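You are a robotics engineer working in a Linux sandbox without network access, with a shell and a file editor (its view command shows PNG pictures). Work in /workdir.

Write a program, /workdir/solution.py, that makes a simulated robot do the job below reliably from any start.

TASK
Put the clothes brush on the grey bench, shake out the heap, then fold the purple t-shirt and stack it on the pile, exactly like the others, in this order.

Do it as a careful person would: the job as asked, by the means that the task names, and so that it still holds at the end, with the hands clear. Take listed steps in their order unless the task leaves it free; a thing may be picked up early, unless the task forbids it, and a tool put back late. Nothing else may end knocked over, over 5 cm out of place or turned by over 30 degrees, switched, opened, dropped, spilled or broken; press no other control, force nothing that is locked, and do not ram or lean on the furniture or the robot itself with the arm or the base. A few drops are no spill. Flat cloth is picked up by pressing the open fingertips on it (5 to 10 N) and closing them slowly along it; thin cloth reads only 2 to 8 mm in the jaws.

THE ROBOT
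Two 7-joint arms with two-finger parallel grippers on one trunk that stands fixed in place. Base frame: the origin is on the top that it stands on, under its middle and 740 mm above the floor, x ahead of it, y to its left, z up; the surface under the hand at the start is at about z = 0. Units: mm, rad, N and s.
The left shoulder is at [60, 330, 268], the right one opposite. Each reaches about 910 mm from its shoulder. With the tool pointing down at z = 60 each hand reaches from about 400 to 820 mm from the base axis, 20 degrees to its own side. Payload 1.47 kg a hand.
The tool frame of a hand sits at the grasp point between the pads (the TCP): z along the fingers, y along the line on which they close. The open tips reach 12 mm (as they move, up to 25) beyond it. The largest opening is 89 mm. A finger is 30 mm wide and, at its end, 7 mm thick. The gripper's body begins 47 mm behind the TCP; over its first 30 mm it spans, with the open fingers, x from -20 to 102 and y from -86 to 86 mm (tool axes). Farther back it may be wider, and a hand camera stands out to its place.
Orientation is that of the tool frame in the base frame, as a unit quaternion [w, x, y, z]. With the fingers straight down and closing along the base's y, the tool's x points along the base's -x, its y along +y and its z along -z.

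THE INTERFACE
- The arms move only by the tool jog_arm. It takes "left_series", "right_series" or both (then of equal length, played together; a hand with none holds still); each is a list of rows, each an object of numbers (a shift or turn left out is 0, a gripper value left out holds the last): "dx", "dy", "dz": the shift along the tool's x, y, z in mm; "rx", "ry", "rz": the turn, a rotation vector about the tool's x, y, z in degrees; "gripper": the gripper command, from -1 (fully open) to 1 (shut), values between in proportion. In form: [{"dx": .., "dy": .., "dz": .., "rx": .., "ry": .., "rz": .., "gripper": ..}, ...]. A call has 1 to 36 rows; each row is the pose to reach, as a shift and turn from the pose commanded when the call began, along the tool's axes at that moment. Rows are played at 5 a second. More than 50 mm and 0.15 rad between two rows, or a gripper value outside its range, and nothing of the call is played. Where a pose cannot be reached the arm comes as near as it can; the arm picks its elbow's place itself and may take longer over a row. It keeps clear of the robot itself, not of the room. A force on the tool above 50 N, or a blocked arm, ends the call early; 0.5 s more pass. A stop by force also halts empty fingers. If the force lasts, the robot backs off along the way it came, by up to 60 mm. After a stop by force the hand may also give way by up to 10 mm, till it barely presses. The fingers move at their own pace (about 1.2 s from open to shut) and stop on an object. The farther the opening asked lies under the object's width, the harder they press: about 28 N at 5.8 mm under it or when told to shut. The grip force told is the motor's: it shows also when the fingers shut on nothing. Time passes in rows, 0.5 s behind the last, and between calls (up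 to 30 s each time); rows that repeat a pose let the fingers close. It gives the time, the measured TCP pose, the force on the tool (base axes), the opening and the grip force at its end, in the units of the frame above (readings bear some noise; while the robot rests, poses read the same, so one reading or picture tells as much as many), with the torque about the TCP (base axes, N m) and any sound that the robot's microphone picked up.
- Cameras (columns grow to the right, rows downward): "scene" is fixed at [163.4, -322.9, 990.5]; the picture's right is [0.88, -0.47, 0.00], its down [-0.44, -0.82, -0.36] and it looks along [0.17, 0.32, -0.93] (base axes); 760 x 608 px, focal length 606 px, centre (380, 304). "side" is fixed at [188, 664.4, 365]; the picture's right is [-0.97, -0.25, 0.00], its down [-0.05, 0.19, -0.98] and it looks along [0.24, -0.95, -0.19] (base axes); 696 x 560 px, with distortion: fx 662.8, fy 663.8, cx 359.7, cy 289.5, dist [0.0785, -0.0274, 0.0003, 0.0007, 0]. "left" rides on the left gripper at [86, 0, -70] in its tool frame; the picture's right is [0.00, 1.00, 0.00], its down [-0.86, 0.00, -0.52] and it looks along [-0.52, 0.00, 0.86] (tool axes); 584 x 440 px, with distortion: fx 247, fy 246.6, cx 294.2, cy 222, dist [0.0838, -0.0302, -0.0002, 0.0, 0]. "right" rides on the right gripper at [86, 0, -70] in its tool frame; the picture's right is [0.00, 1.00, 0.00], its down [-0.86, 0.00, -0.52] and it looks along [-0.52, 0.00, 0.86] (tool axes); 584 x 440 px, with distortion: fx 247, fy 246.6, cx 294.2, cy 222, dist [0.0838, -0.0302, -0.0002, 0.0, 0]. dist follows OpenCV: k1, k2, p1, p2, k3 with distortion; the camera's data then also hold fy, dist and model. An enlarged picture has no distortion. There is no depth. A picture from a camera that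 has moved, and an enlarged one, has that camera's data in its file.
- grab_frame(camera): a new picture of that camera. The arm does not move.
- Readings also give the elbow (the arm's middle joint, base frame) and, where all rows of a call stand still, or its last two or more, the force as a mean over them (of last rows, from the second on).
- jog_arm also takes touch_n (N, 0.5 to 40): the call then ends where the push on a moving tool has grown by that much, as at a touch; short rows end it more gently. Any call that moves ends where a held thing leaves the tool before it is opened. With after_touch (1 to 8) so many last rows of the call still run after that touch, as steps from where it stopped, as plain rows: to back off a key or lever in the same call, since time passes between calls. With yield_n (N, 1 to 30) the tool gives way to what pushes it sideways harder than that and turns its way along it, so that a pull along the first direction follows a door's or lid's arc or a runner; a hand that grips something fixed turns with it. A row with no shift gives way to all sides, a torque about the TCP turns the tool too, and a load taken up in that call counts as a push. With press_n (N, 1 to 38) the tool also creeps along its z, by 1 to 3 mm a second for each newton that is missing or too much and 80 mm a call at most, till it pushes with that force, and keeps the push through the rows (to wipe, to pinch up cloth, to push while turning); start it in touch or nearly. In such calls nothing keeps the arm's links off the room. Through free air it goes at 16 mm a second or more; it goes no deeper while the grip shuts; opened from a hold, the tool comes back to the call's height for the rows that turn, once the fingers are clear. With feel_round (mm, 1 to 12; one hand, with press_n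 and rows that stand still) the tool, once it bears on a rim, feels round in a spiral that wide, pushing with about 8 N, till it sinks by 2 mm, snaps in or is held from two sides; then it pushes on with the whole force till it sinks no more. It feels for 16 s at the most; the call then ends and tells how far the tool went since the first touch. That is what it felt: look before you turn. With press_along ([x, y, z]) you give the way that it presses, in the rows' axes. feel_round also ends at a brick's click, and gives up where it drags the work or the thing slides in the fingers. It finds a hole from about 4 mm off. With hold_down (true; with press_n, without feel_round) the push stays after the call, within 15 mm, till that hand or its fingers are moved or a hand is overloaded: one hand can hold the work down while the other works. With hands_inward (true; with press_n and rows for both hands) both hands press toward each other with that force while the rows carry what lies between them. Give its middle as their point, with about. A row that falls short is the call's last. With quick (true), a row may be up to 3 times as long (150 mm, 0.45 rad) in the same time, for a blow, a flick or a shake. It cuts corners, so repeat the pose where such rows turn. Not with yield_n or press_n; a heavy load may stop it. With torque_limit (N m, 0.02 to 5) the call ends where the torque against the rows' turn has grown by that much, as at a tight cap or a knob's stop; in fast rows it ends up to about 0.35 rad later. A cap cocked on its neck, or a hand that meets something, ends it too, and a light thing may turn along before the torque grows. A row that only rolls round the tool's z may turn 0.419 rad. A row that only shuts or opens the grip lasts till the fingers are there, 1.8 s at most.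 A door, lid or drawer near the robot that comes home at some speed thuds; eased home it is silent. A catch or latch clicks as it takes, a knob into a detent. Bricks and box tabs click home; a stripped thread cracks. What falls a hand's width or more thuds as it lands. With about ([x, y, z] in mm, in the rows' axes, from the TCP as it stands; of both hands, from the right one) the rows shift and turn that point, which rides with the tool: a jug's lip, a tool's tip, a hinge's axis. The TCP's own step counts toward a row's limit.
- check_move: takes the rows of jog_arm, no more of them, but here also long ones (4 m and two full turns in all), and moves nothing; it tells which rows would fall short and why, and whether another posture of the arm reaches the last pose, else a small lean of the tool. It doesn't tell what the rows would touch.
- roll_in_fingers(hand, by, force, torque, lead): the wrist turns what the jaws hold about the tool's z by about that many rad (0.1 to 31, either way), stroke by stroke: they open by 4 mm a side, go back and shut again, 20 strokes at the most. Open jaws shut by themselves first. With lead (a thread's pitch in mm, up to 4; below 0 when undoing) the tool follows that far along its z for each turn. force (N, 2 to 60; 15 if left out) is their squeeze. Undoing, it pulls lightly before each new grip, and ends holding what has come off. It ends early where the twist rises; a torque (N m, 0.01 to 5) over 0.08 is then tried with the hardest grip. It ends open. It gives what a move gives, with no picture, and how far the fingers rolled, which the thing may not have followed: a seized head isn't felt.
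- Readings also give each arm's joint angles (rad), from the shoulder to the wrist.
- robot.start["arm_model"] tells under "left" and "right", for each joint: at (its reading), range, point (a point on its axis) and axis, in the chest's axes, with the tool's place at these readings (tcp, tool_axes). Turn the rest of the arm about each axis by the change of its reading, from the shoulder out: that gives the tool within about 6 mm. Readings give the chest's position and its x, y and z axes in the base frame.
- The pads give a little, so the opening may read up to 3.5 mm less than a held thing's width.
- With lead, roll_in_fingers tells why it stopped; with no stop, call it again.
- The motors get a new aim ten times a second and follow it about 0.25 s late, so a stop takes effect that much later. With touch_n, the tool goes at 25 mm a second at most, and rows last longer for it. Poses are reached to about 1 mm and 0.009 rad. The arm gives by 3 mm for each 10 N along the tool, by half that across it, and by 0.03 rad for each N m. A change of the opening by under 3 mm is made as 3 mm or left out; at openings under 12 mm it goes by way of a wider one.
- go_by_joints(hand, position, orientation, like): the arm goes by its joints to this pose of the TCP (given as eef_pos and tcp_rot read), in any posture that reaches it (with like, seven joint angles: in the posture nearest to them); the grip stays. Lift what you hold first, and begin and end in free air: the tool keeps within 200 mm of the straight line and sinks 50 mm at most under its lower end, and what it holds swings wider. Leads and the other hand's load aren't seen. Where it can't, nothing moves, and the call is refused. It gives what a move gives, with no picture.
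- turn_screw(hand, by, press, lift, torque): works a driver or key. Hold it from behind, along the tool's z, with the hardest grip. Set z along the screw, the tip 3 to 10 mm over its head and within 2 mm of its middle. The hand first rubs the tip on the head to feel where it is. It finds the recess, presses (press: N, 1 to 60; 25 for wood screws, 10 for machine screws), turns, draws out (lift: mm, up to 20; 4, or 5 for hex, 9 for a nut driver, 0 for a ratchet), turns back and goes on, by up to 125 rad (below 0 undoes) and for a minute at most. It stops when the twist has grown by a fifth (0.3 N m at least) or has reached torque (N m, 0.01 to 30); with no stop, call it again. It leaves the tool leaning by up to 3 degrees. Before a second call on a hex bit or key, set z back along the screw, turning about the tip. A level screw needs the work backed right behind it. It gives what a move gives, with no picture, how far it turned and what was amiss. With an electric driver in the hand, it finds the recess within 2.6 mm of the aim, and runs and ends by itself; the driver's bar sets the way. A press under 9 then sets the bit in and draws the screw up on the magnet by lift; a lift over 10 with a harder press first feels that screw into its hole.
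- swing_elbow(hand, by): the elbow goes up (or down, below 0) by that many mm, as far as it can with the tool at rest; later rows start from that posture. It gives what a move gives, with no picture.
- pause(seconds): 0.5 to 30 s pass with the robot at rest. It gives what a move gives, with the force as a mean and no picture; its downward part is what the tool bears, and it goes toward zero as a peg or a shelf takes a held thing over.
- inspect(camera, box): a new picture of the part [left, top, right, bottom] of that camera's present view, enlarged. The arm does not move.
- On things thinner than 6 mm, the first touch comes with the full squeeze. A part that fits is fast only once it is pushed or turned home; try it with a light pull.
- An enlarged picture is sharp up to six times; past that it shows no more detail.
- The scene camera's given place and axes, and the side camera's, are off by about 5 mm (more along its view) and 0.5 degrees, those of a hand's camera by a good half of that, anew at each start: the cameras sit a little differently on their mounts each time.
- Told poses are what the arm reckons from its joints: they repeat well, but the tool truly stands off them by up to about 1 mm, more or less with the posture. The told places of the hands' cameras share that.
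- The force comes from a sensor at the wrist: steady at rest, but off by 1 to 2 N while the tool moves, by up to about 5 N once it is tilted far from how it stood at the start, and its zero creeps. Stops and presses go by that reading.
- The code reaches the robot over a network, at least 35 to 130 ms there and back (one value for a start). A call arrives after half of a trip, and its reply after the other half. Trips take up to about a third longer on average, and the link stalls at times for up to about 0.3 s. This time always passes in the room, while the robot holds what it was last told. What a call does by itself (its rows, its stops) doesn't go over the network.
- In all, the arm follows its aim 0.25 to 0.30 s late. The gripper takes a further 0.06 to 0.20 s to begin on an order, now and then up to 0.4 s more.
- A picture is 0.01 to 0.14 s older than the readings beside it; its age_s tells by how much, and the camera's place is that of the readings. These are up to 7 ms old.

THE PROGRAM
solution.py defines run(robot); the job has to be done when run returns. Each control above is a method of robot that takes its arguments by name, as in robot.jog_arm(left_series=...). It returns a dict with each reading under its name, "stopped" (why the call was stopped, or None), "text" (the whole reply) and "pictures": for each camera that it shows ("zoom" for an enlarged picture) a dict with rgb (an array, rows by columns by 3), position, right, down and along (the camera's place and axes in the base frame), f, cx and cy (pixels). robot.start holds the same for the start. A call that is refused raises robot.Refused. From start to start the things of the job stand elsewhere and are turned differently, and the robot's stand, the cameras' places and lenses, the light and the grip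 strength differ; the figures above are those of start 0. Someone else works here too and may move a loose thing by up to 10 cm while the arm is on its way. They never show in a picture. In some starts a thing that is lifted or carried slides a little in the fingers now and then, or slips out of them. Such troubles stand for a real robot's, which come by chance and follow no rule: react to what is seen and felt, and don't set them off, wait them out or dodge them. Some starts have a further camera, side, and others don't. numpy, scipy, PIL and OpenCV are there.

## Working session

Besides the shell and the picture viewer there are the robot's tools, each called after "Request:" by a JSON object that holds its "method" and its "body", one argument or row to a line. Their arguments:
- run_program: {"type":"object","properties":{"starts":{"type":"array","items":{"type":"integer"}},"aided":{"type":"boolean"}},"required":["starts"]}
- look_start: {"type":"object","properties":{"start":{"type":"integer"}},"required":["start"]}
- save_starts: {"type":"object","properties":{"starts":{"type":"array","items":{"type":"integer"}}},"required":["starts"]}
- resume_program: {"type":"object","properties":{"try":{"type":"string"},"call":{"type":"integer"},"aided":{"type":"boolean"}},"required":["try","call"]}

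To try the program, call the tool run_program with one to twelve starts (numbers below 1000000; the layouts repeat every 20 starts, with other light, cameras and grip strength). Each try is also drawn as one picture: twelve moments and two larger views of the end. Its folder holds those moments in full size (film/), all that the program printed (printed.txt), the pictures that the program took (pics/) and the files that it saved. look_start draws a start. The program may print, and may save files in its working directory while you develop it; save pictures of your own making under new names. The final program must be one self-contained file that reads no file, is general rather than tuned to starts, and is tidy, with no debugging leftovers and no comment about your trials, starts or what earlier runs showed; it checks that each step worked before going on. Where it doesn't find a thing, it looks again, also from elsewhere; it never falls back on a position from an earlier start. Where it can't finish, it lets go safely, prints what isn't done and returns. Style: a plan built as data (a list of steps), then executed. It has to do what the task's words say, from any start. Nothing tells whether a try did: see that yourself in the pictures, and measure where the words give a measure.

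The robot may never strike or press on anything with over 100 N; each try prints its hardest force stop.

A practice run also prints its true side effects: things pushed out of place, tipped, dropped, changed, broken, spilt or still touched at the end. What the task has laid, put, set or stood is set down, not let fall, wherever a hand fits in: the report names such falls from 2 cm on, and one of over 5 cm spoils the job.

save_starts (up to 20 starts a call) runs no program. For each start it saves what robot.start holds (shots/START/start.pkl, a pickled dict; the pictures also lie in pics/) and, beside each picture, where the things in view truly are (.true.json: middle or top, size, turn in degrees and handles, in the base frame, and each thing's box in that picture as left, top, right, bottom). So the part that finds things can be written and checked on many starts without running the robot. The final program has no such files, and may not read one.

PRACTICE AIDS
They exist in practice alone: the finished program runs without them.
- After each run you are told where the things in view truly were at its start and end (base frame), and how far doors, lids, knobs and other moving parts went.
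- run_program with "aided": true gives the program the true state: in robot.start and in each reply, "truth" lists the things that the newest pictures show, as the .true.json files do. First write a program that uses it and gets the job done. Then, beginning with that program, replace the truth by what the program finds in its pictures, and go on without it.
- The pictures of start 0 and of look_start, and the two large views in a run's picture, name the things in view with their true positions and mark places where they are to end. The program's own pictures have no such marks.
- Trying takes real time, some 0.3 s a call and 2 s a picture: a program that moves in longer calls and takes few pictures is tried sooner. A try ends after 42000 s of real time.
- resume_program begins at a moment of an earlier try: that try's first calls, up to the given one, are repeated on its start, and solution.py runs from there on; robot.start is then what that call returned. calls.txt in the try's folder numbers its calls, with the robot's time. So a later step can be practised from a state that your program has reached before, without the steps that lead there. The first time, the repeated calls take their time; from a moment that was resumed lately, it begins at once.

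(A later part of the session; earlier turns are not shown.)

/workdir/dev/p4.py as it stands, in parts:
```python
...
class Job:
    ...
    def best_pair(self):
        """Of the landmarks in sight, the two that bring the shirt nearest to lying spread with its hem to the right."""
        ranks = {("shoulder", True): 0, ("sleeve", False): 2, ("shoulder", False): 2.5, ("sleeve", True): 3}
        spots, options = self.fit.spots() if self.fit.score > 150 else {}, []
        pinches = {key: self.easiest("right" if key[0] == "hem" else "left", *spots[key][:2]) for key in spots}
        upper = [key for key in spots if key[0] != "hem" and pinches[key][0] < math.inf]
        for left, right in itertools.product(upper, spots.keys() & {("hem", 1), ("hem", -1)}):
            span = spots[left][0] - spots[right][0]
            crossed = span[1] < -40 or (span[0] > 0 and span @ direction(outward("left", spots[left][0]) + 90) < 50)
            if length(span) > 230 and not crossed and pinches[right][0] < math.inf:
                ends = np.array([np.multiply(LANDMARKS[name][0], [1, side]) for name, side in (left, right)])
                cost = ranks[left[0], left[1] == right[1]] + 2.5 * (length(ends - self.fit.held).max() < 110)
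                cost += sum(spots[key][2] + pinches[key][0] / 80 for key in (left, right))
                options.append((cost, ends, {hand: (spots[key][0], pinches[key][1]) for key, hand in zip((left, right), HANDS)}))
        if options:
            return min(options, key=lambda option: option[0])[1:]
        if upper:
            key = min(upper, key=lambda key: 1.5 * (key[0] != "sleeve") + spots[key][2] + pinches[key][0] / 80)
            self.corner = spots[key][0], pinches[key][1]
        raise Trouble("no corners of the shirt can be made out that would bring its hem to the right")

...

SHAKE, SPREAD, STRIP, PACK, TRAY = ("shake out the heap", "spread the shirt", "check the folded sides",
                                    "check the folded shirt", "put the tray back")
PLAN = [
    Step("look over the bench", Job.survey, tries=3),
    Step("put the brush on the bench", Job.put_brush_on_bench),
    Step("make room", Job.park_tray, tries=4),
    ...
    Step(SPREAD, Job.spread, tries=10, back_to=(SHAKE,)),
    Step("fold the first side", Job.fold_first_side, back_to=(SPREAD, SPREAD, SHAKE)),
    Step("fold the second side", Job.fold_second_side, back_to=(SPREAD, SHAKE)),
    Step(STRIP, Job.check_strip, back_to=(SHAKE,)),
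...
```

```bash
cd /workdir && cat dev/p2.py dev/p3.py
```

```text
# ---------------------------------------------------------------- seeing
# The hand cameras' pictures are laid onto a level plane: row and column of that map are x and y.

CELL = 2.5
MAP_ORIGIN = np.array([-200.0, -1100.0])
MAP = np.stack(np.meshgrid(np.arange(MAP_ORIGIN[0], 850, CELL), np.arange(MAP_ORIGIN[1], 950, CELL), indexing="ij"), -1)
COLOURS = {                     # log(red / green) and log(blue / green), less those of the bench
    "bench": (0.01, -0.01), "shirt": (0.13, 0.48), "pile": (0.39, 0.22), "tray": (-0.38, 0.29),
    "board": (0.24, -0.39), "brush": (0.36, -0.32), "rag": (0.75, -1.05)}
OPEN_FINGER = np.array([        # one finger and half the gripper in a picture, in focal lengths from its middle
    [0.55, 0.14], [0.37, 0.14], [0.32, 0.40], [0.48, 0.74], [0.0, 0.74], [0.0, 1.0], [1.3, 1.0], [1.25, 0.84], [0.93, 0.55]])
SHUT_FINGER = np.array([[0.0, 0.03], [0.14, 0.03], [0.3, 0.5], [0.75, 0.8], [0.8, 1.0], [0.0, 1.0]])


def disc(diameter):
    size = 2 * round(diameter / CELL / 2) + 1
    return cv2.getStructuringElement(cv2.MORPH_ELLIPSE, (size, size))


def opened(mask, diameter):
    return cv2.morphologyEx(mask.astype(np.uint8), cv2.MORPH_OPEN, disc(diameter)) > 0


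def closed(mask, diameter):
    return cv2.morphologyEx(mask.astype(np.uint8), cv2.MORPH_CLOSE, disc(diameter)) > 0


def grown(mask, by):
    return cv2.dilate(mask.astype(np.uint8), disc(2 * by)) > 0


def area(mask):
    return np.count_nonzero(mask) * CELL ** 2


def to_cells(points):
    """Places as the (column, row) pairs that OpenCV draws with."""
    return np.round((np.asarray(points) - MAP_ORIGIN) / CELL)[..., ::-1].astype(np.int32)


def value_at(layer, points):
    cells = np.clip(to_cells(points), 0, [layer.shape[1] - 1, layer.shape[0] - 1])
    return layer[cells[..., 1], cells[..., 0]]


def filled(outline):
    return cv2.fillPoly(np.zeros(MAP.shape[:2], np.uint8), [to_cells(outline)], 1) > 0


def outlines(mask):
    """The outer outlines of a mask's patches, the largest first."""
    found, _ = cv2.findContours(mask.astype(np.uint8), cv2.RETR_EXTERNAL, cv2.CHAIN_APPROX_NONE)
    return [MAP_ORIGIN + CELL * line[:, 0, ::-1] for line in sorted(found, key=cv2.contourArea, reverse=True)]


def box_round(points, near_angle=None):
    """The rectangle that fits an outline best, along its longer side or the side nearest a given angle."""
    def spread(angle):
        local = turned(points, -angle)
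        low, high = np.percentile(local, [4, 96], axis=0)
        return np.minimum(np.abs(np.minimum(local - low, high - local).min(axis=1)), 12).mean(), angle, low, high
    _, angle, low, high = min((spread(angle) for angle in np.arange(-45, 45, 0.5)), key=lambda fit: fit[0])
    middle, size = turned((low + high) / 2, angle), high - low
    crosswise = size[1] > size[0] if near_angle is None else abs(wrap(angle - near_angle, 0, 180)) > 45
    if crosswise:
        angle, size = angle + 90, size[::-1]
    return Box(middle, tuple(size), wrap(angle, near_angle or 0.0, 180))


def project(picture, points):
    """The pixels of points in a picture, and their place in focal lengths from its middle."""
    offset = (points - picture["position"]).astype(np.float32)
    depth = np.maximum(offset @ np.float32(picture["along"]), 1)
    x, y = offset @ np.float32(picture["right"]) / depth, offset @ np.float32(picture["down"]) / depth
    k1, k2 = picture.get("dist", (0, 0))[:2]
    square = np.minimum(x * x + y * y, 2.6)
    scale = 1 + k1 * square + k2 * square * square
    return (np.float32(picture["cx"] + picture["f"] * scale * x),
            np.float32(picture["cy"] + picture.get("fy", picture["f"]) * scale * y))


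class View:
    """Hand camera pictures seen from above, as if everything lay at one height, or at those of a map.

    The top of a heap seems to lie beside it; carve keeps only what all pictures show as shirt.
    """

    def __init__(self, pictures, z, room, carve=False, fingers_open=True):
        self.room = room
        on_bench = room.beyond(MAP) < 0 if room else True
        points = np.dstack([MAP, np.full(MAP.shape[:2], z)])
        layers, weights = [], []
        for picture in pictures:
            u, v = project(picture, points)
            colour = np.log(cv2.GaussianBlur(picture["rgb"].astype(np.float32), (0, 0), 0.7) + 2)
            layer = cv2.remap(colour, u, v, cv2.INTER_LINEAR)
            free = cv2.remap(self.unmasked(picture, fingers_open), u, v, cv2.INTER_NEAREST) > 0
            free &= ~self.behind(picture.get("links", ()), np.asarray(picture["position"]), np.min(z))
            weight = free / length(points - picture["position"])
            layers.append(layer - self.bench_colour(layer[weight * on_bench > 0.8 * np.max(weight * on_bench)]))
            blue = layers[-1][..., 2] - layers[-1][..., 1]
            weights.append(weight * np.where(carve & (np.abs(blue) < 0.12), 10, 1))
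        best = np.argmax(weights, axis=0)
        colour = np.take_along_axis(np.array(layers), best[None, :, :, None], axis=0)[0]
        self.seen = np.max(weights, axis=0) > 0
        self.light = colour[..., 1]
        self.tint = colour[..., [0, 2]] - colour[..., [1]]
        self.kind = np.argmin([self.unlike(np.float32(tint)) for tint in COLOURS.values()], axis=0)

    def unlike(self, tint):
        """The distance from a colour, which a camera may show somewhat paler or stronger."""
        strength = np.clip(self.tint @ tint / (tint @ tint), 0.8, 1.3)
        return length(self.tint - strength[..., None] * tint)

    @staticmethod
    def unmasked(picture, fingers_open):
        free = np.ones(picture["rgb"].shape[:2], np.uint8)
        for side in (1, -1):
            corners = (OPEN_FINGER if fingers_open else SHUT_FINGER) * [side, 1] * picture["f"] + [picture["cx"], picture["cy"]]
            cv2.fillPoly(free, [corners.astype(np.int32)], 0)
        return free

    @staticmethod
    def behind(links, eye, z):
        """Where the arms' links, given as points along them, hide the plane."""
        hidden = np.zeros(MAP.shape[:2], np.uint8)
        for point in links:
            if point[2] < eye[2] - 60:
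                scale = (eye[2] - z) / (eye[2] - point[2])
                centre = eye[:2] + scale * (point[:2] - eye[:2])
                cv2.circle(hidden, to_cells(centre).tolist(), round(55 * scale / CELL), 1, -1)
        return hidden > 0

    @staticmethod
    def bench_colour(samples):
        """The bench is the commonest grey among the brighter samples."""
        samples = samples[samples[:, 1] > np.percentile(samples[:, 1], 25)][::5]
        tint = samples[:, [0, 2]] - samples[:, [1]]
        grey = np.array([0.02, -0.08])
        for radius in (0.22, 0.14, 0.08):
            distance = length(tint - grey)
            near = distance <= max(radius, np.percentile(distance, 3))
            grey = np.median(tint[near], axis=0)
        return np.median(samples[near, 1]) + np.float32([grey[0], 0, grey[1]])

    def mask(self, colour):
        """Where a colour is seen, on the bench or over one of its open edges."""
        walled = (MAP[..., 0] > self.room.back + 15) | (MAP[..., 1] < self.room.right)
        return self.seen & (self.kind == list(COLOURS).index(colour)) & ~walled & (self.room.beyond(MAP) < 100)


def find_room(view):
    """The bench ends in a dark seam at the back wall, and in a change of colour at either side."""
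    x, y = MAP[:, 0, 0], MAP[0, :, 1]
    ahead = np.abs(y) < 330
    rows = np.nonzero((x > 560) & (view.seen[:, ahead].mean(axis=1) > 0.7))[0]
    back = x[rows[np.argmin([np.median(view.light[row, ahead & view.seen[row]]) for row in rows])]] - 10
    band = (x > back - 260) & (x < back - 40)
    layers = cv2.GaussianBlur(np.dstack([view.light, view.tint]), (0, 0), 1.5)
    slope = (np.gradient(layers, axis=1) * ~grown(~view.seen, 12)[..., None])[band].mean(axis=0)
    edge = length(slope) * (np.abs(y - 20) > 250)
    trials = np.arange(-400, 250, CELL)
    score = sum(np.interp(trials + side * BENCH_SIZE[1] / 2, y, edge, 0, 0) for side in (1, -1))
    middle = trials[np.argmax(score)]
    return Room(back - BENCH_SIZE[0], back, middle - BENCH_SIZE[1] / 2, middle + BENCH_SIZE[1] / 2)


def find_box(view, colour, size, tolerance):
    """The patch of a colour whose rectangle is most like the given size, or None."""
    mask = opened(closed(view.mask(colour), 8), min(28, size[1] / 2))
    boxes = []
    for line in outlines(mask)[:4]:
        if len(line) * CELL > size[0]:
            boxes.append(box_round(line[~value_at(grown(~view.seen, 6), line)] if len(line) > 200 else line))
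    best = min(boxes, key=lambda box: np.abs(np.subtract(box.size, size)).max(), default=None)
    return best if best and np.abs(np.subtract(best.size, size)).max() < tolerance else None


def patch_middle(view, colour, otherwise):
    patches = outlines(opened(view.mask(colour), 20))
    return (patches[0].min(axis=0) + patches[0].max(axis=0)) / 2 if patches else otherwise


# ---------------------------------------------------------------- the shirt
# Places on the shirt are (down from the back of the neck, out from its middle line).

HALF_PATTERN = np.array([(-5, 0), (-17, 72), (2, 90), (44, 203), (154, 367), (276, 285), (255, 243), (664, 240)], float)
PATTERN = np.vstack([HALF_PATTERN, HALF_PATTERN[:0:-1] * [1, -1]])
LANDMARKS = {                   # where to pinch, the way into the cloth there, and how far off a hold may be
    "hem": ((635, 211), -135, 85), "shoulder": ((66, 190), -22, 85), "sleeve": ((170, 332), -78, 110)}
FOLD_ENDS = np.array([(49.0, 148.0), (638.0, 150.0)])       # where to pinch for a side fold: shoulder and hem
SLEEVE_GRIPS = np.array([(146, 310), (138, 295), (128, 280), (120, 266), (130, 252), (150, 248)], float)
HEM_GRIPS = np.array([(637, 212), (630, 204), (617, 200), (607, 190)], float)
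PRINT = Box(np.array([208.0, 0.0]), (120.0, 220.0), 0.0)
STEP = 8.0                      # between the points of an outline


def along_outline(line, smooth=0.0):
    """Even points along a closed line, and their outward normals."""
    ring = np.vstack([line, line[:1]])
    run = np.concatenate([[0], np.cumsum(length(np.diff(ring, axis=0)))])
    marks = np.arange(0, run[-1], STEP)

    def at(shift):
        return np.column_stack([np.interp(marks + shift, run, axis, period=run[-1]) for axis in ring.T])
    tangent = at(5 + smooth) - at(-5 - smooth)
    winding = np.sign(cv2.contourArea(line.astype(np.float32), True))
    return at(0), turned(tangent / np.maximum(length(tangent), 1e-6)[:, None], -90 * winding)


def depth_map(mask):
    """The distance from a mask's edge: above zero inside it, below zero outside."""
    inside, outside = (cv2.distanceTransform(part.astype(np.uint8), cv2.DIST_L2, 5) for part in (mask, ~mask))
    return CELL * (inside - outside)


SEAM, SEAM_NORMALS = along_outline(PATTERN)
PATTERN_DEPTH = depth_map(filled(PATTERN))
FABRIC = MAP[::8, ::8][PATTERN_DEPTH[::8, ::8] > 0]
FABRIC_CELL = (8 * CELL) ** 2


@dataclass
class Placement:
    """Where the flat pattern lies; sign is -1 for a part that lies turned over."""
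    origin: np.ndarray
    angle: float
    sign: int = 1

    def turn(self, vectors):
        return turned(np.asarray(vectors) * [1, self.sign], self.angle)

    def place(self, points):
        return self.origin + self.turn(points)

    def on_shirt(self, places):
        return turned(np.asarray(places) - self.origin, -self.angle) * [1, self.sign]


@dataclass
class Hold:
    """How the shirt was last laid: the ends of the held line, as it would lie with no slack."""
    ends: np.ndarray
    trail: np.ndarray           # from that line toward the rest of the shirt
    slack: float                # how far short of that line the hands let go

    def depth(self, places):
        return (np.asarray(places) - self.ends[0]) @ self.trail

    def mirrored(self, places):
        return places - 2 * self.depth(places)[..., None] * self.trail

    def flap(self, main):
        """The placement of what hung on the other side of the line."""
        return Placement(self.mirrored(main.origin), 2 * bearing(self.trail) + 180 - main.angle, -main.sign)


class Shirt:
    """The shirt as a view shows it."""

    def __init__(self, view):
        lines = outlines(closed(opened(view.mask("shirt"), 6), 12))
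        if not lines or area(filled(lines[0])) < 6000:
            raise Trouble("the purple t-shirt is not in sight")
        self.view = view
        self.mask = filled(lines[0])
        self.depth = depth_map(self.mask)
        self.points = MAP[::2, ::2][self.mask[::2, ::2]]
        edge, normals = along_outline(lines[0], smooth=4)
        true_edge = ~value_at(grown(~view.seen, 10), edge)
        self.hidden = STEP * np.count_nonzero(~true_edge)
        self.edge, self.normals = edge[true_edge], normals[true_edge]
        self.tree = cKDTree(np.hstack([self.edge, 25 * self.normals]))
        self.print = self.printed()

    def tip(self, toward):
        """The farthest point in a direction, the way into the cloth from there, and the area around it."""
        reach = self.points @ toward
        tip = self.points[reach > reach.max() - 4].mean(axis=0)
        near = self.points[length(self.points - tip) < 60]
        return tip, bearing(near.mean(axis=0) - tip), len(near) * (2 * CELL) ** 2

    def inside(self, place, depth):
        """The point nearest to a place that lies so deep within the outline."""
        deep = self.points[value_at(self.depth, self.points) >= min(depth, self.depth.max() - 5)]
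        return deep[np.argmin(length(deep - place))]

    def folded(self, near_angle):
        """The rectangle round the folded shirt, along the line midway between its sides."""
        box = box_round(self.edge, near_angle)
        local, outward_across = box.local(self.edge), self.normals @ direction(box.angle + 90)
        sides = [local[(side * outward_across > 0.85) & (side * local[:, 1] > box.size[1] / 4)] for side in (1, -1)]
        if min(map(len, sides)) < 12:
            raise Trouble("the folded shirt has no straight sides")
        angle = box.angle + math.degrees(np.mean([np.polyfit(*side.T, 1)[0] for side in sides]))
        low, high = np.percentile(turned(self.edge, -angle), [1, 99], axis=0)
        return Box(turned((low + high) / 2, angle), tuple(high - low), angle)

    def printed(self):
        """The places of the dark print, which is on the front."""
        light = cv2.GaussianBlur(self.view.light, (0, 0), 1.0)
        around = cv2.morphologyEx(np.where(self.mask, light, -9).astype(np.float32), cv2.MORPH_CLOSE, disc(70))
        blue = cv2.GaussianBlur(self.view.tint[..., 1], (0, 0), 1.5)
        dark = (around - light > 0.27) & (blue < 0.85 * np.median(blue[self.mask]))
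        return MAP[opened(dark & (self.depth > 5) & self.view.seen, 18)]

    def gaps(self, placement):
        """How far each point of the pattern's edge is from a like piece of outline, and from which."""
        return self.tree.query(np.hstack([placement.place(SEAM), 25 * placement.turn(SEAM_NORMALS)]))

    def settle(self, placement, weights, scales=(30, 22, 16, 12, 10, 10)):
        """Draw the weighted part of the pattern's edge onto the outline."""
        for scale in scales:
            gap, index = self.gaps(placement)
            weight = weights * np.exp(-(gap / scale) ** 2 / 2)
            points, normals = placement.place(SEAM), self.normals[index]
            centre = np.average(points, axis=0, weights=weights + 1e-9)
            slopes = np.column_stack([normals, (turned(points - centre, 90) * normals).sum(axis=1) / 200])
            errors = ((self.edge[index] - points) * normals).sum(axis=1)
            shift = np.linalg.solve((slopes.T * weight) @ slopes + np.eye(3), (slopes.T * weight) @ errors)
            angle = math.degrees(shift[2] / 200)
            placement = Placement(centre + shift[:2] + turned(placement.origin - centre, angle),
                                  placement.angle + angle, placement.sign)
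        return placement

    def guesses(self, count=48):
        """Placements for which many pieces of the outline vote."""
        found = []
        for angle in range(0, 360, 4):
            outer, inner = np.nonzero(self.normals @ turned(SEAM_NORMALS, angle).T > 0.96)
            origins = self.edge[outer] - turned(SEAM, angle)[inner]
            votes, xs, ys = np.histogram2d(*origins.T, bins=[np.arange(-400, 1200, 12), np.arange(-1200, 1400, 12)])
            votes = cv2.GaussianBlur(votes, (0, 0), 1.0)
            rows, columns = np.nonzero(votes == cv2.dilate(votes, np.ones((7, 7))))
            for peak in np.argsort(-votes[rows, columns])[:4]:
                found.append((votes[rows[peak], columns[peak]], Placement(np.array([xs[rows[peak]], ys[columns[peak]]]) + 6.0, angle)))
        chosen = []
        for _, guess in sorted(found, key=lambda item: -item[0]):
            if len(chosen) < count and all(length(guess.place(FOLD_ENDS) - other.place(FOLD_ENDS)).max() > 60 for other in chosen):
                chosen.append(guess)
        return chosen


class Fit:
    """The pattern, folded along the line by which it was held, laid over the shirt's outline."""

    def __init__(self, shirt, hold, guess):
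        self.shirt, self.hold = shirt, hold
        self.main = shirt.settle(guess, self.flat(guess))
        self.flap = shirt.settle(hold.flap(self.main), self.flat(hold.flap(self.main)), scales=(25, 18, 12, 10))
        self.main, self.flap = sorted((self.main, self.flap), key=lambda part: -np.sum(hold.depth(part.place(FABRIC)) > 0))
        self.held = self.main.on_shirt(hold.ends)
        matched = np.zeros(len(shirt.edge))
        missing, covered = 0.0, np.zeros(len(shirt.points[::16]), bool)
        for part in (self.main, self.flap):
            gap, index = shirt.gaps(part)
            np.maximum.at(matched, index, self.flat(part) * np.exp(-(gap / 9) ** 2 / 2))
            fabric = part.place(FABRIC)
            fabric = fabric[(hold.depth(fabric) > hold.slack + 30) & value_at(shirt.view.seen, fabric)]
            missing += np.clip(-value_at(shirt.depth, fabric) / 25, 0, 1).sum() * FABRIC_CELL
            covered |= value_at(PATTERN_DEPTH, part.on_shirt(shirt.points[::16])) > -12
        extra = np.count_nonzero(~covered & (hold.depth(shirt.points[::16]) > 2 * hold.slack + 30)) * FABRIC_CELL
        inset = value_at(PATTERN_DEPTH, self.held)
        astray = np.maximum(np.abs(inset - 20) - 35, 0).sum()
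        misprinted = np.all([PRINT.distance(part.on_shirt(shirt.print)) > 25 for part in (self.main, self.flap)], axis=0)
        misprinted &= hold.depth(shirt.print) > 2 * hold.slack + 30
        self.score = STEP * matched.sum() - (missing / 2 + extra) / 80 - 3 * astray - area(misprinted) / 10

    @classmethod
    def best(cls, shirt, hold):
        return max((cls(shirt, hold, guess) for guess in shirt.guesses()), key=lambda fit: fit.score)

    def flat(self, part):
        """Which points of the pattern's edge lie clear of the held line in this part."""
        return (self.hold.depth(part.place(SEAM)) > self.hold.slack + 15).astype(float)

    def locate(self, point, spread=130, share=0.55):
        """The placement around a point of the shirt, if the outline bears it out there."""
        part = self.main if self.hold.depth(self.main.place(point)) > 0 else self.flap
        away = length(SEAM - point)
        local = self.shirt.settle(part, self.flat(part) * np.exp(-(away / spread) ** 2 / 2))
        borne_out = np.mean(self.shirt.gaps(local)[0][away < 80] < 15) > share
        return local if borne_out and value_at(self.shirt.depth, local.place(point)) > 10 else None

    def spots(self):
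        """The landmarks that can be pinched: (name, side) -> place, way into the cloth, and doubt."""
        spots = {}
        for (name, (point, inward, tolerance)), side in itertools.product(LANDMARKS.items(), (1, -1)):
            point = np.multiply(point, [1, side])
            off = length(self.held - point)
            if off.min() < tolerance:
                end = self.hold.ends[np.argmin(off)] + self.hold.slack * self.hold.trail
                place = self.shirt.inside(end, 16)
                near = self.shirt.points[length(self.shirt.points - place) < 70]
                spots[name, side] = place, bearing(near.mean(axis=0) - place), off.min() / 100
            elif local := self.locate(point):
                other = self.flap if local.sign == self.main.sign else self.main
                overlap = value_at(PATTERN_DEPTH, other.on_shirt(local.place(point))) > -10
                around = self.flat(local) * (length(SEAM - point) < 160)
                astray = np.average(self.shirt.gaps(local)[0] > 15, weights=around + 1e-9)
                spots[name, side] = local.place(point), bearing(local.turn(direction(inward * side))), overlap + 3 * astray
        return spots

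    def free_side(self):
        """The side of the shirt away from the held line, if that line runs down the other side."""
        side = -np.sign(self.held[:, 1].mean())
        lengthwise = abs(self.hold.trail @ direction(self.main.angle)) < 0.4
        return side if lengthwise and -side * self.held[:, 1].mean() > 90 else None

    def neck(self):
        return self.shirt.settle(self.main, self.flat(self.main) * np.exp(-(length(SEAM) / 60) ** 2 / 2)).origin

    def fold_ends(self):
        """The shoulder and hem ends of the free side's fold line, if the shirt lies spread with its hem to the right."""
        side = self.free_side()
        if not side:
            return None
        points = FOLD_ENDS * [1, side]
        parts = [self.locate(point, spread=170, share=0.42) for point in points]
        if not all(parts):
            return None
        ends = np.array([part.place(point) for part, point in zip(parts, points)])
        from_neck = (ends[0] - self.neck()) @ self.main.turn([0, side])
        ends[0] += np.clip(FOLD_ENDS[0, 1] - from_neck, -25, 55) * parts[0].turn([0.37, side])
        return ends if -55 < ends[0, 1] - ends[1, 1] - length(points[1] - points[0]) < 40 else None

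    def face_up(self):
        return area(PRINT.distance(self.main.on_shirt(self.shirt.print)) < 20) > 450
```

```bash
cd /workdir && cat dev/dbg.py; cat dev/mk.sh; ls runs/017_start64 | head -80
```

```text
import time as _time, functools as _ft, traceback as _tb, builtins as _bi
DBG = dict(mock=None, limit=None, job=None, n=0, hours=2.4)
_run = run
class _Limit(BaseException): pass
def _fmt(v):
    if isinstance(v, np.ndarray): return str(v.round(1).tolist())
    if isinstance(v, (float, np.floating)): return f'{v:.1f}'
    if isinstance(v, dict): return '{' + ', '.join(f'{k}: {_fmt(x)}' for k, x in v.items()) + '}'
    if isinstance(v, (list, tuple)): return '(' + ', '.join(map(_fmt, v)) + ')'
    if isinstance(v, Box): return f'Box{_fmt((v.middle, v.size, v.angle))}'
    if isinstance(v, (str, int, bool, type(None), np.integer, np.bool_)): return str(v)
    return type(v).__name__
def log(*a): _bi.print(f"{DBG['job'].arms.now['clock']:6.1f}", *map(_fmt, a), file=DBG['log'], flush=True)
def _after(cls, name, fn):
    old = getattr(cls, name)
    @_ft.wraps(old)
    def new(self, *a, **k):
        r = old(self, *a, **k)
        try: fn(self, r, *a, **k)
        except Exception: log('dbg error', _tb.format_exc())
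        return r
    setattr(cls, name, new)
def _image(shirt):
    v = shirt.view
    im = np.clip(np.exp(np.dstack([v.light + v.tint[..., 1], v.light, v.light + v.tint[..., 0]])) * 190 * v.seen[..., None], 0, 255).astype('u1')
    for c in to_cells(shirt.edge): im[c[1], c[0]] = (0, 255, 255)
    return im
def _save(im, tag):
    r = DBG['job'].room; a, b = to_cells([r.near + 60, r.left - 1120]), to_cells([r.back + 20, r.left + 40]); a = np.maximum(a, 0)
    im = np.ascontiguousarray(im[a[1]:b[1], a[0]:b[0]][::-1, ::-1]); DBG['n'] += 1
    cv2.putText(im, f"{DBG['n']} {DBG['job'].arms.now['clock']:.0f}s {tag}", (3, 14), 0, .45, (0, 255, 0)); cv2.imwrite(f"d{DBG['n']:02d}.png", im)
def _shirt(self, r, *a, **k):
    DBG['shirt'] = self; _save(_image(self), f'area {area(self.mask) / 1000:.0f} hid {self.hidden:.0f}')
def _fit(self, r, *a, **k):
    f = self.fit; im = _image(f.shirt)
    for part, c in ((f.main, (0, 255, 0)), (f.flap, (255, 200, 0))):
        for p in to_cells(part.place(SEAM)[f.flat(part) > 0]): im[p[1], p[0]] = c
    cv2.polylines(im, [to_cells(f.hold.ends)], False, (0, 0, 255))
    for p in to_cells(f.shirt.printed()): im[p[1], p[0]] = (255, 255, 255)
    spots = f.spots()
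    for s in spots.values(): cv2.circle(im, to_cells(s[0]).tolist(), 4, (0, 128, 255))
    DBG['n'] -= 1; _save(im, f'fit {f.score:.0f} up {f.face_up()} hid {f.shirt.hidden:.0f}')
    log('FIT', DBG['n'], f.score, 'held', f.held, 'up', f.face_up(), 'ends', f.fold_ends(), list(spots))
    if m := DBG['mock']:
        log('   true held', DBG.get('held'))
def _send(self, r, rows, options):
    n = self.now; DBG['calls'] = DBG.get('calls', 0) + 1
    log('  jog', len(rows), options, n['stopped'] or '', *[f"| {h[0]} {self.pose(h)[:5].round().astype(int).tolist()} gap {self.gap(h)} g{n[h + '_grip_force']} F{n[h + '_force']} e{np.round(n[h + '_elbow']).astype(int).tolist()} q{_fmt(np.array(n[h + '_joint angles'])[[0, 1, 2, 4, 6]])}" for h in rows[0]])
    if 'short' in n['text'] or ('press_n' not in options and not n['stopped'] and any(length(self.tcp(h)[0] - rows[-1][h][0]) > 5 for h in rows[-1])):
        log('   TEXT', [self.tcp(h)[0] - rows[-1][h][0] for h in rows[-1]], {k: v for k, v in n.items() if not k.startswith(('left_', 'right_', 'chest', 'pict', 'text', 'truth'))}, n['text'][:520].replace('\n', ' / '), *[n[h + '_joint angles'].__repr__() for h in HANDS])
    if (m := DBG['mock']) and all(m.att.values()): DBG['held'] = np.array([m.c.U[m.att[h][0]].mean(0)[::-1] for h in HANDS])
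    if DBG['limit'](): raise _Limit
_after(Shirt, '__init__', _shirt); _after(Job, 'see_fit', _fit); _after(Arms, 'send', _send)
def _trace(name):
    old = getattr(Job, name)
    @_ft.wraps(old)
    def new(self, *a, **k):
        log('>', name, a, k or '')
        r = old(self, *a, **k)
        if r is not None: log('<', name, r)
        return r
    setattr(Job, name, new)
for _n in 'find grasp free_place pinch scoop lay shake_and_trail stretch lay_toward lay_away best_pair second_fold check_shape note_hold carry_tray see_collar within_sides stroke draw brush_over edges_on_pile touch_down take_off_pile'.split():
    if hasattr(Job, _n): _trace(_n)
def _step(step):
    old = step.action
    def new(job):
        DBG['job'] = job; DBG['step'] = step.name; log('=====', step.name, f"real {(_time.time() - DBG['t0']) / 60:.0f} min")
        if DBG['mock']: DBG['mock'].tag = step.name
        if step.name == DBG.get('until'): raise _Limit
        try: return old(job)
        except Exception as e: log('!!!!!', step.name, repr(e), '' if isinstance(e, Trouble) else _tb.format_exc()); raise
    step.action = new
for _s in PLAN: _step(_s)
def _shot(job, tag):
    if DBG['mock']: return
    DBG['s'] = DBG.get('s', 0) + 1; ims = []
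    for cam in ('scene', 'side'):
        if cam in job.robot.start['pictures']: ims.append(cv2.resize(job.robot.grab_frame(camera=cam)['pictures'][cam]['rgb'][..., ::-1], (700, 560)))
    im = np.hstack(ims); cv2.putText(im, f"s{DBG['s']} {job.arms.now['clock']:.0f}s {tag}", (3, 550), 0, .9, (0, 255, 0), 2); cv2.imwrite(f"s{DBG['s']:02d}.jpg", im); log('SHOT', DBG['s'], tag)
for _n in ('shake_and_trail', 'stretch', 'see_shirt', 'see_packet', 'scoop', 'see_collar'): _after(Job, _n, lambda self, r, *a, _n=_n, **k: _shot(self, _n))
_after(Arms, 'unwind', lambda self, r, hand, *a: log('UNWIND', hand, self.now[hand + '_joint angles']))
_carry = Arms.carry
def _peek(tag):
    job = DBG['job']; _shot(job, tag)
    if not DBG['mock']: [job.picture(h) for h in HANDS]; _truth(job, None)
def _carry2(self, path, **k):
    if not DBG.get('step', '').startswith('stack'): return _carry(self, path, **k)
    cut = [i for i, p in enumerate(path) if 'opening' in p]
    if cut: _carry(self, path[:cut[0] - 1]); _peek('laid'); path = path[cut[0]:]
    r = _carry(self, path, **k)
    if path[0].get('z') == 30: _peek('hang')
    return r
Arms.carry = _carry2
_check = Job.check_shape
def _check2(self, shirt, box, size, tolerance, stray):
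    try: _check(self, shirt, box, size, tolerance, stray)
    except Trouble as t:
        log('LENIENT', str(t)); _check(self, shirt, box, size, (90, 90) if size[0] < 500 else (70, 45), 90 if size[0] < 500 else 60)
Job.check_shape = _check2
def _truth(self, r, *a, **k):
    for t in DBG.get('truth') or []:
        if 'purple' in t['name']:
            loc = lambda P: self.pile.local(np.array(P)[..., :2]).round() if self.stacked else np.array(P)[..., :2]
            log('TRUE', {k: (loc(v) if k in ('corners', 'own_corners', 'neck', 'centre') else v) for k, v in t.items() if k not in ('name', 'box')})
        if 'pink' in t['name'] and self.stacked: log('TRUE pink', self.pile.local(t['centre'][:2]), t['yaw'] + 90 - self.pile.angle)
_pic = Job.picture
def _pic2(self, hand):
    grab = self.robot.grab_frame
    class R:
        def grab_frame(_, **k): r = grab(**k); DBG['truth'] = r.get('truth'); return r
    robot, self.robot = self.robot, R()
    try: return _pic(self, hand)
    finally: self.robot = robot
Job.picture = _pic2
for _n in ('see_shirt', 'see_packet'): _after(Job, _n, _truth)
_VAR = {}
def run(robot):
    import os, re
    TUNE.update(_VAR.get(int(re.findall(r'\d+', os.getcwd())[-1]) % 20, {}))
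    DBG.update(log=open('log.txt', 'w'), n=0, t0=_time.time())
    if not DBG['mock']: DBG['limit'] = lambda: _time.time() - DBG['t0'] > DBG['hours'] * 3600 or DBG['job'].arms.now['clock'] > DBG.get('clock', 1e9)
    try: _run(robot)
    except _Limit: print('limit')
#!/bin/bash
cd /workdir/dev; cat "$@" > ../solution.py; python3 -m py_compile ../solution.py
calls.txt
d01.png
d02.png
d03.png
d04.png
d05.png
d06.png
d07.png
d08.png
d09.png
d10.png
d11.png
d12.png
d13.png
d14.png
d15.png
d16.png
d17.png
d18.png
d19.png
d20.png
d21.png
d22.png
d23.png
d24.png
d25.png
d26.png
d27.png
d28.png
d29.png
d30.png
d31.png
d32.png
d33.png
d34.png
d35.png
d36.png
d37.png
d38.png
d39.png
d40.png
d41.png
d42.png
d43.png
d44.png
d45.png
d46.png
d47.png
d48.png
d49.png
d50.png
d51.png
d52.png
d53.png
d54.png
d55.png
d56.png
d57.png
d58.png
d59.png
d60.png
d61.png
d62.png
d63.png
d64.png
d65.png
d66.png
d67.png
d68.png
d69.png
d70.png
film.png
log.txt
printed.txt
s01.jpg
s02.jpg
s03.jpg
s04.jpg
s05.jpg
s06.jpg
```

```bash
cd /workdir; for s in 60 61 63 64 65 66 68 70 71 74 78 79; do echo "== $s (layout $((s%20)))"; grep -E '=====|!!!!!|LENIENT' runs/017_start$s/log.txt | sed -E 's/=====//; s/real //' | cut -c1-150 | awk '{printf "%s |", $0} END {print ""}' | sed -E 's/ +/ /g; s/look over the bench/survey/; s/put the brush on the bench/brush/g; s/shake out the heap/SHAKE/g; s/spread the shirt/spread/g; s/fold the first side/first/g; s/fold the second side/second/g; s/check the folded sides/strip/g; s/check the folded shirt/pack/g; s/no corners of the shirt can be made out that would bring its hem to the right/NOCORNER/g'; done
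```

```text
== 60 (layout 0)
 0.0 survey 0 min | 12.4 brush 0 min | 37.5 make room 1 min | 77.8 SHAKE 1 min | 200.3 spread 29 min | 247.0 first 45 min | 314.1 second 65 min | 331.9 strip 71 min | 333.9 take the hem 71 min | 367.1 fold the hem over 81 min | 377.7 pack 84 min | 388.1 take the folded shirt 84 min | 411.2 stack it on the pile 88 min | 434.2 square it up 101 min | 505.7 put the tray back 119 min | 550.2 clear the hands 120 min |
== 61 (layout 1)
 0.0 survey 0 min | 12.3 brush 0 min | 40.0 make room 1 min | 78.2 SHAKE 2 min | 233.7 spread 46 min | 238.2 !!!!! spread Trouble('NOCORNER') | 248.7 SHAKE 46 min | 304.5 spread 67 min | 307.0 !!!!! spread Trouble('NOCORNER') | 323.0 SHAKE 67 min | 403.3 spread 90 min | 406.2 !!!!! spread Trouble('NOCORNER') | 416.0 SHAKE 91 min | 474.5 spread 113 min | 477.5 !!!!! spread Trouble('NOCORNER') | 488.9 SHAKE 113 min | 692.8 !!!!! SHAKE Trouble('the shirt does not hang loose') | 704.0 SHAKE 158 min | 806.4 spread 175 min | 863.7 first 185 min | 903.8 second 193 min | 920.7 strip 196 min | 926.1 take the hem 196 min | 958.0 fold the hem over 200 min | 968.2 pack 203 min | 974.3 take the folded shirt 203 min | 996.0 stack it on the pile 206 min |1023.3 square it up 214 min |
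== 63 (layout 3)
 0.0 survey 0 min | 10.6 brush 0 min | 27.9 !!!!! brush Trouble('the fingers did not close on the thing') | 31.5 brush 0 min | 55.1 make room 1 min | 99.2 SHAKE 1 min | 225.4 spread 47 min | 237.4 !!!!! spread Trouble('NOCORNER') | 248.5 SHAKE 47 min | 310.6 spread 74 min | 325.8 !!!!! spread Trouble('NOCORNER') | 337.9 SHAKE 74 min | 391.2 spread 95 min | 408.3 !!!!! spread Trouble('NOCORNER') | 422.4 SHAKE 95 min | 503.4 spread 117 min | 519.6 !!!!! spread Trouble('NOCORNER') | 535.0 SHAKE 118 min | 593.4 spread 134 min | 715.4 first 163 min | 787.0 second 174 min | 809.5 strip 178 min | 814.1 take the hem 178 min | 846.1 fold the hem over 183 min | 857.2 pack 187 min | 865.8 take the folded shirt 187 min | 888.1 stack it on the pile 190 min | 908.2 square it up 197 min | 963.6 put the tray back 203 min |1013.0 clear the hands 204 min |
== 64 (layout 4)
 0.0 survey 0 min | 12.5 brush 0 min | 34.5 !!!!! brush Trouble('the fingers did not close on the thing') | 39.5 brush 1 min | 65.7 make room 1 min | 94.1 SHAKE 1 min | 266.1 spread 58 min | 274.9 !!!!! spread Trouble('NOCORNER') | 289.3 SHAKE 59 min | 450.9 spread 100 min | 458.7 !!!!! spread Trouble('NOCORNER') | 471.5 SHAKE 100 min | 598.9 spread 133 min | 650.1 first 144 min | 723.3 second 161 min | 739.9 strip 164 min | 743.8 take the hem 164 min | 772.4 fold the hem over 168 min | 776.8 !!!!! fold the hem over Trouble('the arm was stopped: stopped in row 14 (right hand): the arm was blocked; the commanded pose is now the measur | 798.8 SHAKE 172 min | 839.5 !!!!! SHAKE Trouble('what was held slipped out of the fingers') | 853.2 SHAKE 176 min | 965.4 spread 196 min | 973.2 !!!!! spread Trouble('NOCORNER') | 987.6 SHAKE 196 min |1086.3 !!!!! SHAKE Refused('row 1 steps farther than a row can; nothing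 moved') Traceback (most recent call last): |1104.5 SHAKE 213 min |
== 65 (layout 5)
 0.0 survey 0 min | 14.8 brush 0 min | 46.5 make room 1 min | 82.6 SHAKE 1 min | 223.2 spread 36 min | 337.4 first 67 min | 374.3 second 80 min | 396.6 strip 86 min | 401.6 take the hem 87 min | 436.4 fold the hem over 93 min | 440.8 !!!!! fold the hem over Trouble('the arm was stopped: stopped in row 14 (right hand): the arm was blocked (forearm on something outside); the c | 458.0 SHAKE 99 min | 459.7 !!!!! SHAKE Trouble('the arm was stopped: stopped in row 2 (right hand): the arm was blocked (forearm on something outside); the c | 463.8 SHAKE 99 min | 593.4 spread 132 min | 602.9 !!!!! spread Trouble('NOCORNER') | 617.9 SHAKE 132 min | 687.6 spread 154 min | 715.7 !!!!! spread Trouble('what was held slipped out of the fingers') | 735.2 SHAKE 164 min | 808.3 !!!!! SHAKE Trouble('the place to pinch is out of reach') | 812.8 SHAKE 173 min | 882.6 !!!!! SHAKE Trouble('the place to pinch is out of reach') | 887.1 SHAKE 181 min |1014.8 spread 205 min |
== 66 (layout 6)
 0.0 survey 0 min | 11.5 brush 0 min | 36.1 make room 1 min | 79.7 SHAKE 1 min | 205.7 spread 36 min | 220.7 !!!!! spread Trouble('NOCORNER') | 232.8 SHAKE 36 min | 292.4 spread 62 min | 358.4 first 78 min | 515.1 second 120 min | 534.1 strip 124 min | 538.8 take the hem 125 min | 575.1 fold the hem over 130 min | 587.4 pack 134 min | 596.2 take the folded shirt 134 min | 619.6 stack it on the pile 137 min | 642.9 square it up 149 min | 730.3 put the tray back 167 min | 775.1 clear the hands 168 min |
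== 68 (layout 8)
 0.0 survey 0 min | 11.1 brush 0 min | 37.4 make room 1 min | 68.5 SHAKE 1 min | 182.9 spread 31 min | 244.1 first 47 min | 317.9 second 68 min | 348.1 strip 81 min | 353.0 take the hem 81 min | 382.1 fold the hem over 87 min | 393.6 pack 92 min | 401.1 take the folded shirt 92 min | 423.5 stack it on the pile 97 min | 443.4 square it up 109 min | 519.4 put the tray back 127 min | 557.1 clear the hands 127 min |
== 70 (layout 10)
 0.0 survey 0 min | 10.5 brush 0 min | 36.2 make room 1 min | 80.1 SHAKE 1 min | 213.5 spread 32 min | 281.2 first 54 min | 434.6 !!!!! first Trouble('the first side does not fold') | 446.5 spread 96 min | 454.1 first 96 min | 603.0 second 134 min | 621.2 strip 138 min | 626.7 LENIENT the folded shirt measures 667 by 308 mm | 626.7 take the hem 138 min | 662.4 fold the hem over 146 min | 674.5 pack 150 min | 682.0 LENIENT the folded shirt measures 373 by 315 mm | 682.0 take the folded shirt 150 min | 701.4 stack it on the pile 153 min | 724.4 square it up 162 min | 785.3 put the tray back 170 min | 829.5 clear the hands 170 min |
== 71 (layout 11)
 0.0 survey 0 min | 13.1 brush 0 min | 43.1 make room 1 min | 62.3 !!!!! make room Trouble('what was held slipped out of the fingers') | 72.9 make room 1 min | 100.0 SHAKE 1 min | 227.2 spread 36 min | 287.5 first 54 min | 369.4 second 75 min | 391.0 strip 83 min | 395.9 take the hem 83 min | 427.5 fold the hem over 90 min | 440.4 pack 96 min | 449.5 take the folded shirt 96 min | 471.0 stack it on the pile 100 min | 490.9 square it up 115 min | 521.8 !!!!! square it up Trouble('the folded shirt has no straight sides') | 530.3 SHAKE 121 min | 611.5 !!!!! SHAKE Trouble('the place to pinch is out of reach') | 615.7 SHAKE 135 min | 680.1 !!!!! SHAKE Trouble('the place to pinch is out of reach')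 | 684.4 SHAKE 143 min | 745.6 !!!!! SHAKE Trouble('the place to pinch is out of reach') | 750.6 SHAKE 152 min | 886.4 spread 177 min | 945.5 first 186 min | 980.3 second 193 min |1001.4 strip 197 min |1005.4 take the hem 197 min |1035.5 fold the hem over 202 min |1048.2 pack 205 min |1055.7 take the folded shirt 206 min |1075.0 stack it on the pile 208 min |1094.8 square it up 215 min |
== 74 (layout 14)
 0.0 survey 0 min | 11.6 brush 0 min | 35.6 make room 1 min | 79.1 SHAKE 1 min | 208.3 spread 36 min | 261.8 first 55 min | 328.8 second 75 min | 345.9 strip 81 min | 348.9 take the hem 81 min | 379.9 fold the hem over 88 min | 393.5 pack 93 min | 399.4 take the folded shirt 93 min | 421.4 stack it on the pile 97 min | 446.9 square it up 114 min | 508.5 put the tray back 126 min | 555.6 clear the hands 127 min |
== 78 (layout 18)
 0.0 survey 0 min | 11.2 brush 0 min | 39.1 make room 1 min | 82.7 SHAKE 1 min | 210.3 spread 30 min | 279.8 first 51 min | 317.4 second 62 min | 341.7 strip 69 min | 347.7 take the hem 69 min | 383.7 fold the hem over 79 min | 393.3 pack 83 min | 402.2 take the folded shirt 83 min | 422.7 stack it on the pile 87 min | 450.6 square it up 101 min | 517.6 put the tray back 115 min | 569.8 clear the hands 116 min |
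== 79 (layout 19)
 0.0 survey 0 min | 14.3 brush 0 min | 41.3 make room 1 min | 84.6 SHAKE 1 min | 197.8 spread 34 min | 246.2 first 52 min | 346.7 second 82 min | 363.8 strip 86 min | 368.2 take the hem 87 min | 399.8 fold the hem over 93 min | 411.6 pack 97 min | 418.1 take the folded shirt 98 min | 442.5 stack it on the pile 102 min | 466.1 square it up 117 min | 545.5 put the tray back 135 min | 591.4 clear the hands 136 min |
```

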